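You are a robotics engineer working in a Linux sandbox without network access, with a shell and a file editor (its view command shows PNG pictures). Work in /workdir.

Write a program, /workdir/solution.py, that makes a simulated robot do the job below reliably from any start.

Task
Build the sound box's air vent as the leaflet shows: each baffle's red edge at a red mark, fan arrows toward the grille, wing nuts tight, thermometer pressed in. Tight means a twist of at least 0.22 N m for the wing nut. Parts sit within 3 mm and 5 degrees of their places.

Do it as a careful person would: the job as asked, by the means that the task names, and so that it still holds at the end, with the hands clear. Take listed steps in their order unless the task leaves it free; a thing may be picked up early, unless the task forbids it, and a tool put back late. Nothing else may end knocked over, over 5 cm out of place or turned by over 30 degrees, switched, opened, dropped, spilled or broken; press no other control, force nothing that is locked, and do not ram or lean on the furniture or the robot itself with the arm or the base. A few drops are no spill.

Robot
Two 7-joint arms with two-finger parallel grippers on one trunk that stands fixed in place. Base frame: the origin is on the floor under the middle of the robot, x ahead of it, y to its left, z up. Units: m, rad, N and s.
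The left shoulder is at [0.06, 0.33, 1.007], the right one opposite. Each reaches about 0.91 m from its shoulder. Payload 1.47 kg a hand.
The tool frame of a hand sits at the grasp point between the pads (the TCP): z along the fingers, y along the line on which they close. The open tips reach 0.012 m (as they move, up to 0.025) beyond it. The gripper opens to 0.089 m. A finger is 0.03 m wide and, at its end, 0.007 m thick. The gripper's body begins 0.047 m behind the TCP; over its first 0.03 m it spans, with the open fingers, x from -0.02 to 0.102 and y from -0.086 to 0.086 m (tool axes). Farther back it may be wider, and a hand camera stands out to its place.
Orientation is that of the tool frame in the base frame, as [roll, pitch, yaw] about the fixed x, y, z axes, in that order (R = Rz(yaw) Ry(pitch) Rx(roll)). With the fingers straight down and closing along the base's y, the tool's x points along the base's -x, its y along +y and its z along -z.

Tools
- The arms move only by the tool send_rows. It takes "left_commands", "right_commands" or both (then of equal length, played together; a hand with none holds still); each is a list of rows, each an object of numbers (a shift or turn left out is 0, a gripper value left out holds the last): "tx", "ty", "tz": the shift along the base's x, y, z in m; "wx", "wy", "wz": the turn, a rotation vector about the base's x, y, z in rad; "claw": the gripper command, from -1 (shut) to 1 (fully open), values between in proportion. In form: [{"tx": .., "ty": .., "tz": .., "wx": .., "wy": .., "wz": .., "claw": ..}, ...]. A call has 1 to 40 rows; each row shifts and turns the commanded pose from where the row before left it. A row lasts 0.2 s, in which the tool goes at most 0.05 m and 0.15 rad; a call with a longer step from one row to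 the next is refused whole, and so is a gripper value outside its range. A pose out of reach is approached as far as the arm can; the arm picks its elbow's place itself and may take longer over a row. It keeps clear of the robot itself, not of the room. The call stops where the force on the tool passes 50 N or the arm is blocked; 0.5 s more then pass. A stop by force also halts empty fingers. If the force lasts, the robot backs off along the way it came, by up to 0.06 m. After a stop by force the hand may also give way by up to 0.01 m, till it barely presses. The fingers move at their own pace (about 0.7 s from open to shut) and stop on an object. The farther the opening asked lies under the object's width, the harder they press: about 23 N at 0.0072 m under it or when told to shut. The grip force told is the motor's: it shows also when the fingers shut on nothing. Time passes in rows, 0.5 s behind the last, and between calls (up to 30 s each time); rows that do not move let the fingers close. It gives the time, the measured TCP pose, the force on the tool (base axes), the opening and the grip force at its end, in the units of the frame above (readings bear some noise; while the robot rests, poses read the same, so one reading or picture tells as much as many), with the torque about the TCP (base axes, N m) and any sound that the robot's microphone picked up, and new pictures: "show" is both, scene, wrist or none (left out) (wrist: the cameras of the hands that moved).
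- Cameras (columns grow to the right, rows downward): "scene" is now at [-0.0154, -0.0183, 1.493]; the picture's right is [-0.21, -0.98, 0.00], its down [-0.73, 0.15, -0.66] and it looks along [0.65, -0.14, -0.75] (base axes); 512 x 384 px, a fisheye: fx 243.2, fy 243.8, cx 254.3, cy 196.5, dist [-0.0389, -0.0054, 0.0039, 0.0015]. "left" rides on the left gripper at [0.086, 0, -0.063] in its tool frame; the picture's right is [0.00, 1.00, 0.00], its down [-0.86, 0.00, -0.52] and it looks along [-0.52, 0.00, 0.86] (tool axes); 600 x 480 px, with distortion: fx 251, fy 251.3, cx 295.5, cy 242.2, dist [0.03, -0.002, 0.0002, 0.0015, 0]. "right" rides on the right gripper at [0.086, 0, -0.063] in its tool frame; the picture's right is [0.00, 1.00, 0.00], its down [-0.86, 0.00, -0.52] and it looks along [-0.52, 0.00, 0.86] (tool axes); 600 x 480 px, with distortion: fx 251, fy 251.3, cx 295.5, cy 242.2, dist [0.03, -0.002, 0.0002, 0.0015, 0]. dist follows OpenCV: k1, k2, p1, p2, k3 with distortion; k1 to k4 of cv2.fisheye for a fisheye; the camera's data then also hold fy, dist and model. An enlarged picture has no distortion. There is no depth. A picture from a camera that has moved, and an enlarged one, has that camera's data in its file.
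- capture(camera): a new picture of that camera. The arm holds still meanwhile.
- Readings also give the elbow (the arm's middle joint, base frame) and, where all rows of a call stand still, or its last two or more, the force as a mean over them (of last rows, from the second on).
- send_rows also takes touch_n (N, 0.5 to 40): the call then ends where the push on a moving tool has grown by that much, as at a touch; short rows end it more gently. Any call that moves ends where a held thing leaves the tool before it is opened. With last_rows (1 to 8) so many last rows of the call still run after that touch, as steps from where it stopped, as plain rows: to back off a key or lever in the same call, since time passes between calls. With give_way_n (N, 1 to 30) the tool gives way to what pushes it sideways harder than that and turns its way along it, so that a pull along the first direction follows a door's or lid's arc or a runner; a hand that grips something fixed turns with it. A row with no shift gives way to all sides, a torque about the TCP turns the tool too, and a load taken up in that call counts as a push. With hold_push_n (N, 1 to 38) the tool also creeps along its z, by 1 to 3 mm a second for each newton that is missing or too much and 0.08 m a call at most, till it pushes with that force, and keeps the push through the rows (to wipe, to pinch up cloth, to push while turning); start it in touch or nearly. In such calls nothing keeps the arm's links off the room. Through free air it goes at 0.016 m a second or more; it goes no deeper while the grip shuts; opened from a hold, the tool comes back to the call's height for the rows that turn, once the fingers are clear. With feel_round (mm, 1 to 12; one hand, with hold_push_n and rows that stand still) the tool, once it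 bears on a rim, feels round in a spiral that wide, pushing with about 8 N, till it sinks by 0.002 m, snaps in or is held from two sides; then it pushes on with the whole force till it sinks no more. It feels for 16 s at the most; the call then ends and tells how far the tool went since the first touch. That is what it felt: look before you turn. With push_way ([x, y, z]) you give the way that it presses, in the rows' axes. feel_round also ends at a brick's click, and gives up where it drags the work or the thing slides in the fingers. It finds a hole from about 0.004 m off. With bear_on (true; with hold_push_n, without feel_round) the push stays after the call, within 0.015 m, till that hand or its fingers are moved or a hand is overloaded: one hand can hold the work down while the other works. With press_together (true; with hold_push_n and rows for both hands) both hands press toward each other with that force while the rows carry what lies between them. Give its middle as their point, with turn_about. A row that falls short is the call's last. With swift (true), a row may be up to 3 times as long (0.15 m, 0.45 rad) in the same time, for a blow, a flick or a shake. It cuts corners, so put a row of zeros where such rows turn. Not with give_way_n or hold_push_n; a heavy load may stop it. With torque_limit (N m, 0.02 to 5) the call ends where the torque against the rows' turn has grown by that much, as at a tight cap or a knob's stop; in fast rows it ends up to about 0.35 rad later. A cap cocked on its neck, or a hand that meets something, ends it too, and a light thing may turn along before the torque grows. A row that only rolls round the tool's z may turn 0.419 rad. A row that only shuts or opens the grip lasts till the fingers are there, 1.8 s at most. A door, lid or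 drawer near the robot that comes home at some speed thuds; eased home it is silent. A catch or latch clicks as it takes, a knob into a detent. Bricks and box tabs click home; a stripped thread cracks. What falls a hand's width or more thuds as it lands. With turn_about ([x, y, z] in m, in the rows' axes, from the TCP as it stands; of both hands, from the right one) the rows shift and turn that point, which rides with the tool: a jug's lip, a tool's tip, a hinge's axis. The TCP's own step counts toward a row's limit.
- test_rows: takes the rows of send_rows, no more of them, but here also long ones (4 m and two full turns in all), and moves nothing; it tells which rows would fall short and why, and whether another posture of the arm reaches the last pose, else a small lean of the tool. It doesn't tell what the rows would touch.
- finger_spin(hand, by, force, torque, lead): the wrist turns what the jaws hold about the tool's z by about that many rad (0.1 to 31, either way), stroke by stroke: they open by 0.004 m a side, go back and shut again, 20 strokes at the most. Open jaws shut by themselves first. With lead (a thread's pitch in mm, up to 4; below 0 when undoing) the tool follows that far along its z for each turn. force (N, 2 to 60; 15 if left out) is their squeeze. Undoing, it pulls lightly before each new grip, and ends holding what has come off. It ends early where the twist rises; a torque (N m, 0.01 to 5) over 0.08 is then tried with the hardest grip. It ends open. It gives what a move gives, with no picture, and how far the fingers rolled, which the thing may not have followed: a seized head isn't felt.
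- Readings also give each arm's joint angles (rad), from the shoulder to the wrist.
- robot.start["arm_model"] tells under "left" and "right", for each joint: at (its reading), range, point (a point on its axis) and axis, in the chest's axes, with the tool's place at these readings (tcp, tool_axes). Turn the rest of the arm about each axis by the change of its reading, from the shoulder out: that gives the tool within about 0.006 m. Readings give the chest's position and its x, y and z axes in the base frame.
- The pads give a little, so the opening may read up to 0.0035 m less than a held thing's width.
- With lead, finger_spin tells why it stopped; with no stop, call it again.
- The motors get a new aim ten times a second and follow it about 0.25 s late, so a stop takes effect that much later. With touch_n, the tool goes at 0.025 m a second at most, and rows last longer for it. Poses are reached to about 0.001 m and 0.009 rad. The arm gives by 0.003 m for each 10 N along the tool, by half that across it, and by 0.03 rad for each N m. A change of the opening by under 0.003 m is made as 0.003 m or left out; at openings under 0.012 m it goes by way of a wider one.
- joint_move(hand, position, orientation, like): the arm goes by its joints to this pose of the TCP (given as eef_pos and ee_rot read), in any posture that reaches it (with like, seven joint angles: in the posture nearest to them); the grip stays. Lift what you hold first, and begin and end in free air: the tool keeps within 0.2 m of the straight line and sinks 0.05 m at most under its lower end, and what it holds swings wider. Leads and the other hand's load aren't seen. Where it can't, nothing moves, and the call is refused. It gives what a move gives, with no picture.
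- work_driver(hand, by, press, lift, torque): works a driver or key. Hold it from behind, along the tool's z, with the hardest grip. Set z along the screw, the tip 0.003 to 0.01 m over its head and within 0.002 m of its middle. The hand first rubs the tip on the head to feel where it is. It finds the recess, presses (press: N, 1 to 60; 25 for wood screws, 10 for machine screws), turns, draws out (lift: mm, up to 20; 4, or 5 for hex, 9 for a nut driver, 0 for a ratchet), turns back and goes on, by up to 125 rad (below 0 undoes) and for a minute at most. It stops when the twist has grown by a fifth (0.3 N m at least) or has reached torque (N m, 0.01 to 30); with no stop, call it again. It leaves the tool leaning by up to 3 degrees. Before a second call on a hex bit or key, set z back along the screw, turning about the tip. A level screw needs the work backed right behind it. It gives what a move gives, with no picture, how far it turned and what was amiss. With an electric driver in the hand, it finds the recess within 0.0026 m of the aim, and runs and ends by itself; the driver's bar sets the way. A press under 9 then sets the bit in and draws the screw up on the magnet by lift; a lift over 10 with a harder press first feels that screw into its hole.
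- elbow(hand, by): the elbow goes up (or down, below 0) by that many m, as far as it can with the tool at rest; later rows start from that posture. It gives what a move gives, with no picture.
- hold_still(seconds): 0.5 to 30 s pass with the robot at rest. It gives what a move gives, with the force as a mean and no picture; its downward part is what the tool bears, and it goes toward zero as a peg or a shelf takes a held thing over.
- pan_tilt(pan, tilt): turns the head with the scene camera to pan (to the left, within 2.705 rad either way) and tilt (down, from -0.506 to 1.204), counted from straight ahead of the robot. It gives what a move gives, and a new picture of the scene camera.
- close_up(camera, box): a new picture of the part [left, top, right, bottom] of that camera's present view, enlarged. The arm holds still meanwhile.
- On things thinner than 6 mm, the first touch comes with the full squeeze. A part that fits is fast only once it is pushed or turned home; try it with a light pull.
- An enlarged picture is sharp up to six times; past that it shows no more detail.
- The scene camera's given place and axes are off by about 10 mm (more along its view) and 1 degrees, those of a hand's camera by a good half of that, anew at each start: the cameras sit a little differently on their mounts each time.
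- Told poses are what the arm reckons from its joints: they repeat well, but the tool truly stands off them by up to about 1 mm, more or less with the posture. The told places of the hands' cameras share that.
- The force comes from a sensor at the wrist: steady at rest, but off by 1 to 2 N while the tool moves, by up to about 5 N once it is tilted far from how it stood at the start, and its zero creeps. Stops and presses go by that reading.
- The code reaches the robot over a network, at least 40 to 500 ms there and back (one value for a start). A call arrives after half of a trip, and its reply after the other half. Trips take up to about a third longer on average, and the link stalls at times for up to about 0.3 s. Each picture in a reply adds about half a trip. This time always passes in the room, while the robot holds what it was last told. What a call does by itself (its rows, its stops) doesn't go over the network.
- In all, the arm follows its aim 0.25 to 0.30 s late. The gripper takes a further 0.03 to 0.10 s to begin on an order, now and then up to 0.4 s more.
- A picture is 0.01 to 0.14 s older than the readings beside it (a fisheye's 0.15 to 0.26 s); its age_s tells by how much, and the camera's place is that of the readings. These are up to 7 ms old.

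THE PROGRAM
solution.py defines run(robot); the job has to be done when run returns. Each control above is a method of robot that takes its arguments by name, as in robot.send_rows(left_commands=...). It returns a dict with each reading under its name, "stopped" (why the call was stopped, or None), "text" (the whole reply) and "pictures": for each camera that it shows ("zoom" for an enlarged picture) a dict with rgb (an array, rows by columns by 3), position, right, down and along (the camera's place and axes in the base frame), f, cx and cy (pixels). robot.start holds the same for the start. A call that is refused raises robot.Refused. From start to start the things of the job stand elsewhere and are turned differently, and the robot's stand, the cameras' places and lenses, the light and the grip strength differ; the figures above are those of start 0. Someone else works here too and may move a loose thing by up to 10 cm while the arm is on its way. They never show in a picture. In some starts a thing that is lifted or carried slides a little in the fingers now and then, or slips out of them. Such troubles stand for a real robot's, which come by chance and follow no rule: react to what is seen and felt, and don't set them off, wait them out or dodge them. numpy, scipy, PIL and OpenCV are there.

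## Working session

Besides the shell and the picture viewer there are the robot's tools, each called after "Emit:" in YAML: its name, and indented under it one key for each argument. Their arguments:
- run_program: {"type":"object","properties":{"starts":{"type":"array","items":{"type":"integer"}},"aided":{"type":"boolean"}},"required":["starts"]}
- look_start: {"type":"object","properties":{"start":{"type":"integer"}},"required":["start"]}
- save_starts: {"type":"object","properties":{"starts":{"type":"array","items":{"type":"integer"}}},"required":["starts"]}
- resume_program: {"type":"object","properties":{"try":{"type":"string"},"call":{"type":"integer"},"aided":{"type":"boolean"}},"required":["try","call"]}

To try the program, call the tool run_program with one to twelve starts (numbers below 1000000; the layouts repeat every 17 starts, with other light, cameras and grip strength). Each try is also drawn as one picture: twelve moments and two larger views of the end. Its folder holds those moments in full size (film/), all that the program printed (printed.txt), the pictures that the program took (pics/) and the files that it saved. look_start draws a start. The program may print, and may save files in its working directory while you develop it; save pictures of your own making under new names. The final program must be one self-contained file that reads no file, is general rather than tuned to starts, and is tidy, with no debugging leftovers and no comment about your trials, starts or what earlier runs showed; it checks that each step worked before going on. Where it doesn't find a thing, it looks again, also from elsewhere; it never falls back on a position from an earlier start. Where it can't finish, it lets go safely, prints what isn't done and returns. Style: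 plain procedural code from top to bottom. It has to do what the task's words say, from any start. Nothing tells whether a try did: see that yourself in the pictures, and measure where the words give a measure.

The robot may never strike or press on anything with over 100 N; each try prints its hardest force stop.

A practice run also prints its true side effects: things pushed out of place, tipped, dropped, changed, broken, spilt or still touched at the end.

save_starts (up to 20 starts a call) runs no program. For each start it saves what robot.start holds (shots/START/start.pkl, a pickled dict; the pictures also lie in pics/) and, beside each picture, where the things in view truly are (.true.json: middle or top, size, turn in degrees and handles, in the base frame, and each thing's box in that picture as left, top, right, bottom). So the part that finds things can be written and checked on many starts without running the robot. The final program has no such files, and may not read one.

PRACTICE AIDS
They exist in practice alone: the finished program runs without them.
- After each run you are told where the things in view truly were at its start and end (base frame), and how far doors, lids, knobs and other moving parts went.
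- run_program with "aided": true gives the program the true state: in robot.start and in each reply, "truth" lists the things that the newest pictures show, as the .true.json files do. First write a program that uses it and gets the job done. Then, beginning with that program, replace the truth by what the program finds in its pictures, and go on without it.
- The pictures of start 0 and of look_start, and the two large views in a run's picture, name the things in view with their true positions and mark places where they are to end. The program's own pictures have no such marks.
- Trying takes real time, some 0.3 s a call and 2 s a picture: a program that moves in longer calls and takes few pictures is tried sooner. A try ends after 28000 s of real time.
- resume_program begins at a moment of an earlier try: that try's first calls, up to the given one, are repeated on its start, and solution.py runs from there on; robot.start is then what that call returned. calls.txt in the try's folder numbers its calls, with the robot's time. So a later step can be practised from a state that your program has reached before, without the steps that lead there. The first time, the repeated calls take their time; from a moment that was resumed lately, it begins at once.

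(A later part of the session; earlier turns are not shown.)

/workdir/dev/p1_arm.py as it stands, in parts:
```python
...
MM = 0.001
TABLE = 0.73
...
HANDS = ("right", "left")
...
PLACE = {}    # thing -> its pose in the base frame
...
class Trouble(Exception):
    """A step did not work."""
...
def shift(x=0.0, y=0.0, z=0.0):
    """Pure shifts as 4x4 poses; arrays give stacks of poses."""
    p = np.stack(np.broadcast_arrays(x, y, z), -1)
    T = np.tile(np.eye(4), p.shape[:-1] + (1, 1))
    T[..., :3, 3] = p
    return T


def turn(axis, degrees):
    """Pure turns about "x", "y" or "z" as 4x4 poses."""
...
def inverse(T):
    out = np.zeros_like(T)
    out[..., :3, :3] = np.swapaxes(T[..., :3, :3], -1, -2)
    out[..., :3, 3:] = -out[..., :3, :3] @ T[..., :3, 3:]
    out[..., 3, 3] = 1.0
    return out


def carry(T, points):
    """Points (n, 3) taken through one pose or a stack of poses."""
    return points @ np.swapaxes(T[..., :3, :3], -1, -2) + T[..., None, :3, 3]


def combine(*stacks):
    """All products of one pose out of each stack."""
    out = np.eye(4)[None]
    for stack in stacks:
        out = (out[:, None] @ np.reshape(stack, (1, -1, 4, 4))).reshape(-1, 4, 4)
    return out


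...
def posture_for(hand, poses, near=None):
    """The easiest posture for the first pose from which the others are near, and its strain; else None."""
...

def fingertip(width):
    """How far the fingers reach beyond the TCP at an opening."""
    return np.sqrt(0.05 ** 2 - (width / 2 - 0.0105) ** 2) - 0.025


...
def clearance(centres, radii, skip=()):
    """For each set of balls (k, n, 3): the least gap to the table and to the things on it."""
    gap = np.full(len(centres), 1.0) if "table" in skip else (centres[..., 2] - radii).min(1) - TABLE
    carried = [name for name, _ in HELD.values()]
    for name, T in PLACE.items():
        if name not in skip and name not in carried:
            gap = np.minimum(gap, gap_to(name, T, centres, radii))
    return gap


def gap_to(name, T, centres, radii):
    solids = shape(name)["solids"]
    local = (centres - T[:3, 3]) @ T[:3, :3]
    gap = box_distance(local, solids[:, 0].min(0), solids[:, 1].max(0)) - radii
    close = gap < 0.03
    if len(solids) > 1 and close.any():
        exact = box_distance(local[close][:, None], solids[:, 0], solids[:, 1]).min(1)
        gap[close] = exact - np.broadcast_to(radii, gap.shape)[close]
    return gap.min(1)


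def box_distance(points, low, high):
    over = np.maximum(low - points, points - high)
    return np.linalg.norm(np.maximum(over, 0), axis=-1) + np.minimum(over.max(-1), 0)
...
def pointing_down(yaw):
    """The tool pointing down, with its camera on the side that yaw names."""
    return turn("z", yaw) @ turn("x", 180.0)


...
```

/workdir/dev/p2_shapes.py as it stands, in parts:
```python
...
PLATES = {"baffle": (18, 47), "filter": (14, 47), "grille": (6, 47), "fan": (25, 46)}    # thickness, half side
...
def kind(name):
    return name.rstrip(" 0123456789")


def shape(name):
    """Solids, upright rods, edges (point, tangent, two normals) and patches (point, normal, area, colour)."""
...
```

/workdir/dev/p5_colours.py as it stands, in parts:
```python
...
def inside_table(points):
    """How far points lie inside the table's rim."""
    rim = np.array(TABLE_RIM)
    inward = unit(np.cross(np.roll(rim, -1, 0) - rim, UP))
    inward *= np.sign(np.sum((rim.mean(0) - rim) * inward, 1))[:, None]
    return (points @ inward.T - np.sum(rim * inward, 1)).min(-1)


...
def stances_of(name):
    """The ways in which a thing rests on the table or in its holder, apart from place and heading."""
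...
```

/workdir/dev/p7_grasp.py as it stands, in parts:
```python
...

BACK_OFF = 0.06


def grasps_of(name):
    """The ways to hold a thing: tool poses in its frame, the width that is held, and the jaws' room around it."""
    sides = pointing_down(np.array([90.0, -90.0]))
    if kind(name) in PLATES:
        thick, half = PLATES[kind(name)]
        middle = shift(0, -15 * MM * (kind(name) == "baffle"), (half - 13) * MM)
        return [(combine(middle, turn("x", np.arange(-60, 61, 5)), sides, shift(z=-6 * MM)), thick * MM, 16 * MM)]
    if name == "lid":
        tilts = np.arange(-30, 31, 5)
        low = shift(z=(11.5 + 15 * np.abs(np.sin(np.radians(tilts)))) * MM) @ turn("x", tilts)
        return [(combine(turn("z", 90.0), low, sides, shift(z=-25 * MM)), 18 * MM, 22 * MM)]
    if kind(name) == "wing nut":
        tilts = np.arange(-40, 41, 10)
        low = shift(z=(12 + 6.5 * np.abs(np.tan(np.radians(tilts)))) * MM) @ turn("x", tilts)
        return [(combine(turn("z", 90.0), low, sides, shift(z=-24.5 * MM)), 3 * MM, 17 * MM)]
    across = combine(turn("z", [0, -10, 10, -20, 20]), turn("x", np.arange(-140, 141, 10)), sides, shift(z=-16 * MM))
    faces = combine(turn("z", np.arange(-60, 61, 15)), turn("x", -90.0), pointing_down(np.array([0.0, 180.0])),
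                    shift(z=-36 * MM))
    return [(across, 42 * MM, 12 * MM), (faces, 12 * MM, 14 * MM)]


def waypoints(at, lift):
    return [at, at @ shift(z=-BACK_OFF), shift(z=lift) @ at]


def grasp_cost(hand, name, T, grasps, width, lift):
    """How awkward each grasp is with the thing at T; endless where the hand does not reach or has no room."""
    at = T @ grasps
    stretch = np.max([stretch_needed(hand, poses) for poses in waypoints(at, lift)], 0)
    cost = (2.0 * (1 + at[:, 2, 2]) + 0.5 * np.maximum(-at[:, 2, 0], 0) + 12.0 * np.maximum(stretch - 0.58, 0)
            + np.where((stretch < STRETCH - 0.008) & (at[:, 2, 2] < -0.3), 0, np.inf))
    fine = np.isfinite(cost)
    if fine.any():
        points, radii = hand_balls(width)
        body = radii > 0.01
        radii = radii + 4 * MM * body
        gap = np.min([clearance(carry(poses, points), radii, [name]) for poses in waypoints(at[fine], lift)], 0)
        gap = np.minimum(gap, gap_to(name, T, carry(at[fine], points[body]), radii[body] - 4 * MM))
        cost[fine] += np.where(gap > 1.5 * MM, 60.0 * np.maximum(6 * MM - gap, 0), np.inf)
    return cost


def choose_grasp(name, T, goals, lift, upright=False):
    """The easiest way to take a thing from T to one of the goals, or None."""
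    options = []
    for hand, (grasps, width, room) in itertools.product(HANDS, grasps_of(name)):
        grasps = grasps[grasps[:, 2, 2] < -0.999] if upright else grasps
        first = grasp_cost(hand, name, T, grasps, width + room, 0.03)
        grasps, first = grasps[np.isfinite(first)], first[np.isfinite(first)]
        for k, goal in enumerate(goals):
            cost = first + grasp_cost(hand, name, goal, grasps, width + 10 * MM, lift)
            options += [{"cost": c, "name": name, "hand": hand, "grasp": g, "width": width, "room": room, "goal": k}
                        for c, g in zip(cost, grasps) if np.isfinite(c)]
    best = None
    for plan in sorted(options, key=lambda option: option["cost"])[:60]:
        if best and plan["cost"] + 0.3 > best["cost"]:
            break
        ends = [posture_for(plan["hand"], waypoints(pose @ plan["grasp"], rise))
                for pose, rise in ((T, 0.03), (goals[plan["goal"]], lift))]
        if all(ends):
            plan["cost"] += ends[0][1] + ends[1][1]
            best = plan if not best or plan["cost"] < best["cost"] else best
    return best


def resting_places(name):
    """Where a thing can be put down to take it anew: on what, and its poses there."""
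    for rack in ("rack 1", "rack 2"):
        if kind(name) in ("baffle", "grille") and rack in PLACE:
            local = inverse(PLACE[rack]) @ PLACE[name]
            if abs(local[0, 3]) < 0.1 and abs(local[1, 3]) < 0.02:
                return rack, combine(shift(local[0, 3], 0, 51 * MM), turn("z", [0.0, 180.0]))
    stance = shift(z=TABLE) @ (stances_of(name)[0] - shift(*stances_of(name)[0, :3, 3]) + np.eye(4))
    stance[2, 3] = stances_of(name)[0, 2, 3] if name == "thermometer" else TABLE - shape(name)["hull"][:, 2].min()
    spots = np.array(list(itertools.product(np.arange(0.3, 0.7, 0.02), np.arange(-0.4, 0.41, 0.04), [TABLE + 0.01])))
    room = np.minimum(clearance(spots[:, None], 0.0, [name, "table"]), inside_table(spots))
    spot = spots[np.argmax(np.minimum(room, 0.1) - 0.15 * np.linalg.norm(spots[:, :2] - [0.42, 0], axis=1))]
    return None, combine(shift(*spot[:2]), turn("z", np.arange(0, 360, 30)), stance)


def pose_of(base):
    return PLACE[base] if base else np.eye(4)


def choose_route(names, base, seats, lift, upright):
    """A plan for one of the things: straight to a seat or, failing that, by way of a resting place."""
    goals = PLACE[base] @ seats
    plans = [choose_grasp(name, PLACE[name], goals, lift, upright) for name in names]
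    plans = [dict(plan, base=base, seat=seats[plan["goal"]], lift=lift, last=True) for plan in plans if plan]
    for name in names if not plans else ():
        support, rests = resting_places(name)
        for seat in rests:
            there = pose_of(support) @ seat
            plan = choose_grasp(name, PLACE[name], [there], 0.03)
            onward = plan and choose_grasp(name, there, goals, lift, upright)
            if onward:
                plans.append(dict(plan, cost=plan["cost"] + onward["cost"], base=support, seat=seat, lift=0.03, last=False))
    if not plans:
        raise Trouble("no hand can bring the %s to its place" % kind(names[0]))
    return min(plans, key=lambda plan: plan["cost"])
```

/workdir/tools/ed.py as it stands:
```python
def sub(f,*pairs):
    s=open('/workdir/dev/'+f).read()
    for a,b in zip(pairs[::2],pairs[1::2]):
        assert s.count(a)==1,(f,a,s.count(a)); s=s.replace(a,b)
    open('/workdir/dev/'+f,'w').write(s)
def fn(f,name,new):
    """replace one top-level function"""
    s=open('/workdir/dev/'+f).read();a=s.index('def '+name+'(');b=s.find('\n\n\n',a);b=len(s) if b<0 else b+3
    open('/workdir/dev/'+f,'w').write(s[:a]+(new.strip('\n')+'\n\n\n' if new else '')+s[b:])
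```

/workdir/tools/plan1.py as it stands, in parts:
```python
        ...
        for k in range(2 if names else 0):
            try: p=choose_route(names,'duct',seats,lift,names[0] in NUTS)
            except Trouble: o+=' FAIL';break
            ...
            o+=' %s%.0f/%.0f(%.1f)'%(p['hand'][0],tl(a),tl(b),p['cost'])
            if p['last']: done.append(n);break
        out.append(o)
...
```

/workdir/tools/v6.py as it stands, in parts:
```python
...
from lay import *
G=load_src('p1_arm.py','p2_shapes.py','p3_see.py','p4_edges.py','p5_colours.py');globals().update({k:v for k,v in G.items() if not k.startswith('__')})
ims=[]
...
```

```bash
cd /workdir && python - <<'E'
import sys;sys.path.insert(0,'tools')
from ed import *
fn('p1_arm.py','gap_to','''
def gap_to(name, T, centres, radii):
    solids, hull = shape(name)["solids"], carry(T, shape(name)["hull"])
    radii = np.broadcast_to(radii, centres.shape[:2])
    near = np.ones(radii.shape, bool)
    for k, (low, high) in enumerate(zip(hull.min(0), hull.max(0))):
        near &= np.abs(centres[..., k] - (low + high) / 2) < radii + (high - low) / 2 + ROOMY
    gap = np.full(radii.shape, ROOMY)
    local = ((centres[near] - T[:3, 3]) @ T[:3, :3]).T[:, None]
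    over = np.maximum(solids[:, 0].T[..., None] - local, local - solids[:, 1].T[..., None])
    gap[near] = (np.sqrt(np.sum(np.maximum(over, 0) ** 2, 0)) + np.minimum(over.max(0), 0)).min(0) - radii[near]
    return gap.min(1)
''')
fn('p1_arm.py','box_distance','')
sub('p1_arm.py','''def fingertip(''','''ROOMY = 0.05    # wider gaps count as this one


def fingertip(''','np.full(len(centres), 1.0)','np.full(len(centres), ROOMY)')
fn('p7_grasp.py','grasps_of','''
def grasps_of(name):
    """The ways to hold a thing: tool poses in its frame, the width held, the jaws' room around it, and a drawback."""
    sides = pointing_down(np.array([90.0, -90.0]))
    if kind(name) in PLATES:
        thick, half = PLATES[kind(name)]
        places = ((-15, 0.0),) if kind(name) == "baffle" else ((0, 0.0), (-18, 0.4), (18, 0.4))
        return [(combine(shift(0, y * MM, (half - depth) * MM), turn("x", np.arange(-60, 61, 5)), sides, shift(z=-6 * MM)),
                 thick * MM, 16 * MM, aside + shallow) for y, aside in places for depth, shallow in ((13, 0.0), (2, 0.2))]
    if name == "duct":
        return [(combine(shift(8 * MM, y * MM, 95 * MM), turn("z", 90.0), turn("x", np.arange(-20, 21, 10)), sides,
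                         shift(z=-6 * MM)), 15 * MM, 20 * MM, 0.0) for y in (49.5, -49.5)]
    if name == "lid":
        tilts = np.arange(-30, 31, 5)
        low = shift(z=(11.5 + 15 * np.abs(np.sin(np.radians(tilts)))) * MM) @ turn("x", tilts)
        return [(combine(turn("z", 90.0), low, sides, shift(z=-25 * MM)), 18 * MM, 22 * MM, 0.0)]
    if kind(name) == "wing nut":
        tilts = np.arange(-40, 41, 10)
        low = shift(z=(12 + 6.5 * np.abs(np.tan(np.radians(tilts)))) * MM) @ turn("x", tilts)
        return [(combine(turn("z", 90.0), low, sides, shift(z=-24.5 * MM)), 3 * MM, 17 * MM, 0.0)]
    rolls = turn("z", np.arange(0, 360, 10))
    across = combine(rolls, turn("x", np.arange(0, 141, 10)), sides, shift(z=-16 * MM))
    faces = combine(rolls, turn("x", -90.0), turn("z", 90.0), sides, shift(z=-36 * MM))
    stem = combine(shift(z=-37 * MM), rolls, turn("x", np.arange(60, 121, 15)), sides, shift(z=-20 * MM))
    return [(across, 42 * MM, 12 * MM, 0.0), (faces, 12 * MM, 14 * MM, 0.5), (stem, 3.5 * MM, 14 * MM, 1.0)]
''')
fn('p7_grasp.py','waypoints','''
def waypoints(at, back, lift):
    return [at, at @ shift(z=-back), shift(z=lift) @ at]
''')
sub('p7_grasp.py','BACK_OFF = 0.06\n','APPROACH = 0.06\nRETREAT = 0.04\nLIFT = 0.03\n','def grasp_cost(hand, name, T, grasps, width, lift):','def grasp_cost(hand, name, T, grasps, width, back, lift):',
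'waypoints(at, lift)]','waypoints(at, back, lift)]','waypoints(at[fine], lift)','waypoints(at[fine], back, lift)')
fn('p7_grasp.py','choose_grasp','''
def grasp_options(name, T, base, seats, lift, upright=False):
    """The ways to take a thing from T to one of the seats on a base, the likeliest first."""
    options = []
    for hand, (grasps, width, room, drawback) in itertools.product(HANDS, grasps_of(name)):
        grasps = grasps[grasps[:, 2, 2] < -0.999] if upright else grasps
        first = drawback + grasp_cost(hand, name, T, grasps, width + room, APPROACH, LIFT)
        grasps, first = grasps[np.isfinite(first)], first[np.isfinite(first)]
        for seat in seats if len(grasps) else ():
            cost = first + grasp_cost(hand, name, pose_of(base) @ seat, grasps, width + 10 * MM, RETREAT, lift)
            options += [{"cost": c, "name": name, "from": T, "hand": hand, "grasp": grasp, "width": width, "room": room,
                         "base": base, "seat": seat, "lift": lift} for c, grasp in zip(cost, grasps) if np.isfinite(c)]
    return sorted(options, key=lambda plan: plan["cost"])


def best_option(options):
    """The option for which the arm has the easiest postures at both ends, or None."""
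    best = None
    for plan in options[:80]:
        if best and plan["cost"] + 0.3 > best["cost"]:
            break
        ends = [posture_for(plan["hand"], waypoints(T @ plan["grasp"], back, lift)) for T, back, lift in
                ((plan["from"], APPROACH, LIFT), (pose_of(plan["base"]) @ plan["seat"], RETREAT, plan["lift"]))]
        if all(ends) and (not best or plan["cost"] + ends[0][1] + ends[1][1] < best["cost"]):
            best = dict(plan, cost=plan["cost"] + ends[0][1] + ends[1][1])
    return best
''')
fn('p7_grasp.py','resting_places','''
def resting_places(name):
    """Where a thing can be put down to take it anew: on what, and its poses there."""
    for rack in ("rack 1", "rack 2"):
        if kind(name) in ("baffle", "grille") and rack in PLACE:
            local = inverse(PLACE[rack]) @ PLACE[name]
            if abs(local[0, 3]) < 0.1 and abs(local[1, 3]) < 0.02:
                return rack, combine(shift(local[0, 3], 0, 51 * MM), turn("z", [0.0, 180.0]))
    stance = stances_of(name)[0] if name == "thermometer" else shift(z=TABLE - shape(name)["hull"][:, 2].min())
    spots = np.array(list(itertools.product(np.arange(0.3, 0.7, 0.02), np.arange(-0.4, 0.41, 0.04), [TABLE + 0.01])))
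    room = np.minimum(clearance(spots[:, None], 0.06, [name, "table"]), inside_table(spots) - 0.06)
    spot = spots[np.argmax(room - 0.15 * np.linalg.norm(spots[:, :2] - [0.42, 0], axis=1))]
    return None, combine(shift(*spot[:2]), turn("z", np.arange(0, 360, 30)), stance)
''')
fn('p7_grasp.py','choose_route','''
def choose_route(names, seats, lift, upright):
    """A plan for one of the things: straight to a seat in the duct or, failing that, to a resting place."""
    plans = [best_option(grasp_options(name, PLACE[name], "duct", seats, lift, upright)) for name in names]
    for name in names if not any(plans) else ():
        base, rests = resting_places(name)
        options = grasp_options(name, PLACE[name], base, rests, LIFT)
        while options and sum(bool(plan) for plan in plans) < 4:
            seat = options[0]["seat"]
            plan = best_option([option for option in options if np.array_equal(option["seat"], seat)])
            options = [option for option in options if not np.array_equal(option["seat"], seat)]
            onward = plan and best_option(grasp_options(name, pose_of(base) @ seat, "duct", seats, lift, upright))
            plans.append(onward and dict(plan, cost=plan["cost"] + onward["cost"]))
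    if not any(plans):
        raise Trouble("no hand can bring the %s to its place" % kind(names[0]))
    return min(filter(None, plans), key=lambda plan: plan["cost"])
''')
s=open('tools/plan1.py').read()
s=s.replace("choose_route(names,'duct',","choose_route(names,").replace("if p['last']","if p['base']=='duct'")
open('tools/plan1.py','w').write(s)
E
export OMP_NUM_THREADS=1; python tools/plan1.py 0 4 5 6 7 | tail -n +3 > /tmp/a & python tools/plan1.py 9 11 13 14 | tail -n +3 > /tmp/b; wait; cat /tmp/a /tmp/b
```

```text
0 fil r5/5(0.5) | fan r20/20(0.5) | gri r20/20(0.9) | baf r5/5(0.7) | baf l-30/-30(2.3) | baf l35/35(2.5) | baf l20/20(1.0) | lid r15/15(0.4) | win r20/20(0.6) r0/0(0.2) | win FAIL | the r-33/40(1.4) 4s
4 fil r0/0(0.5) | fan r20/20(0.6) | gri r25/25(1.2) | baf l10/10(0.6) | baf l5/5(0.4) | baf l5/5(0.3) | baf l0/0(0.3) | lid l0/0(0.2) | win r0/0(0.2) | win r0/0(0.4) l0/0(0.2) | the r20/20(2.0) l-33/40(1.4) 9s
5 fil r15/15(0.6) | fan r30/30(0.9) | gri r30/30(1.4) | baf l0/0(2.1) l35/35(1.9) | baf l-15/-15(1.2) | baf l20/20(1.0) | baf l10/10(0.4) | lid l20/20(0.8) | win r0/0(1.0) | win r10/10(0.4) l0/0(0.2) | the r33/-40(1.7) 5s
6 fil r20/20(0.8) | fan r25/25(0.8) | gri r25/25(1.3) | baf l-45/-45(3.7) | baf l-15/-15(1.3) | baf l20/20(1.2) | baf l15/15(0.5) | lid l20/20(0.8) | win FAIL | win r10/10(0.4) l0/0(0.2) | the r-25/50(2.0) 5s
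7 fil r5/5(0.6) | fan r0/0(1.2) | gri r15/15(0.8) | baf r10/10(0.5) | baf r5/5(0.6) | baf r15/15(0.4) | baf l15/15(0.5) | lid r0/0(0.2) | win r0/0(0.2) | win r0/0(0.8) l0/0(0.6) | the r9/10(0.3) 5s
9 fil r15/15(0.6) | fan r30/30(1.5) | gri r40/40(2.1) | baf l0/0(1.7) l30/30(1.5) | baf l0/0(1.0) l25/25(0.8) | baf l20/20(0.8) | baf l15/15(0.4) | lid l20/20(1.1) | win r0/0(1.4) | win r0/0(1.3) l0/0(0.5) | the r17/17(1.8) r-33/40(1.4) 10s
11 fil r0/0(0.5) | fan r10/10(0.3) | gri r15/15(0.7) | baf r0/0(0.8) | baf l-15/-15(0.9) | baf l15/15(0.9) | baf l5/5(0.3) | lid r0/0(0.2) | win r0/0(0.2) | win r0/0(0.4) l0/0(0.2) | the r17/17(1.9) l-23/50(1.5) 14s
13 fil r10/10(0.6) | fan r5/5(0.3) | gri r10/10(0.7) | baf r-10/-10(1.2) | baf l20/20(1.3) | baf r20/20(0.9) | baf l20/20(0.6) | lid r0/0(0.2) | win r0/0(0.2) | win r0/0(0.8) | the FAIL 3s
14 fil r25/25(1.2) | fan r0/0(0.3) | gri r0/0(0.5) | baf l5/5(0.3) | baf l10/10(0.4) | baf l-15/-15(0.8) | baf l-20/-20(1.0) | lid r5/5(0.2) | win r0/0(0.5) l0/0(0.4) | win r0/0(0.2) | the FAIL 3s
```

```bash
cd /workdir; ls; ls dev tools runs; wc -l dev/*.py
```

```text
dev
pics
runs
shots
solution.py
start0
tools
dev:
p1_arm.py
p2_shapes.py
p3_see.py
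p4_edges.py
p5_colours.py
p6_find.py
p7_grasp.py
x1.py
x2.py
x3.py
x4.py
x5.py
x_base.py
x_log.py

runs:
002_start1
003_start1
004_start1
005_start1
006_start22
006_start24
007_start17
007_start19
007_start20
007_start21
007_start23
007_start25
007_start26
007_start28
007_start29
007_start30
007_start31
007_start33
008_start1
009_start1
010_start1

tools:
ba.py
ba2.py
ba3.py
cams5.pkl
ed.py
kin0.py
lay.py
mont.py
orth.py
plan1.py
reach.py
survey.py
t1.py
t2.py
v1.py
v2.py
v3.py
v4.py
v5.py
v6.py
  391 dev/p1_arm.py
  206 dev/p2_shapes.py
   81 dev/p3_see.py
  184 dev/p4_edges.py
  179 dev/p5_colours.py
  107 dev/p6_find.py
  116 dev/p7_grasp.py
   21 dev/x1.py
   44 dev/x2.py
   28 dev/x3.py
   28 dev/x4.py
   37 dev/x5.py
   63 dev/x_base.py
   15 dev/x_log.py
 1500 total
```

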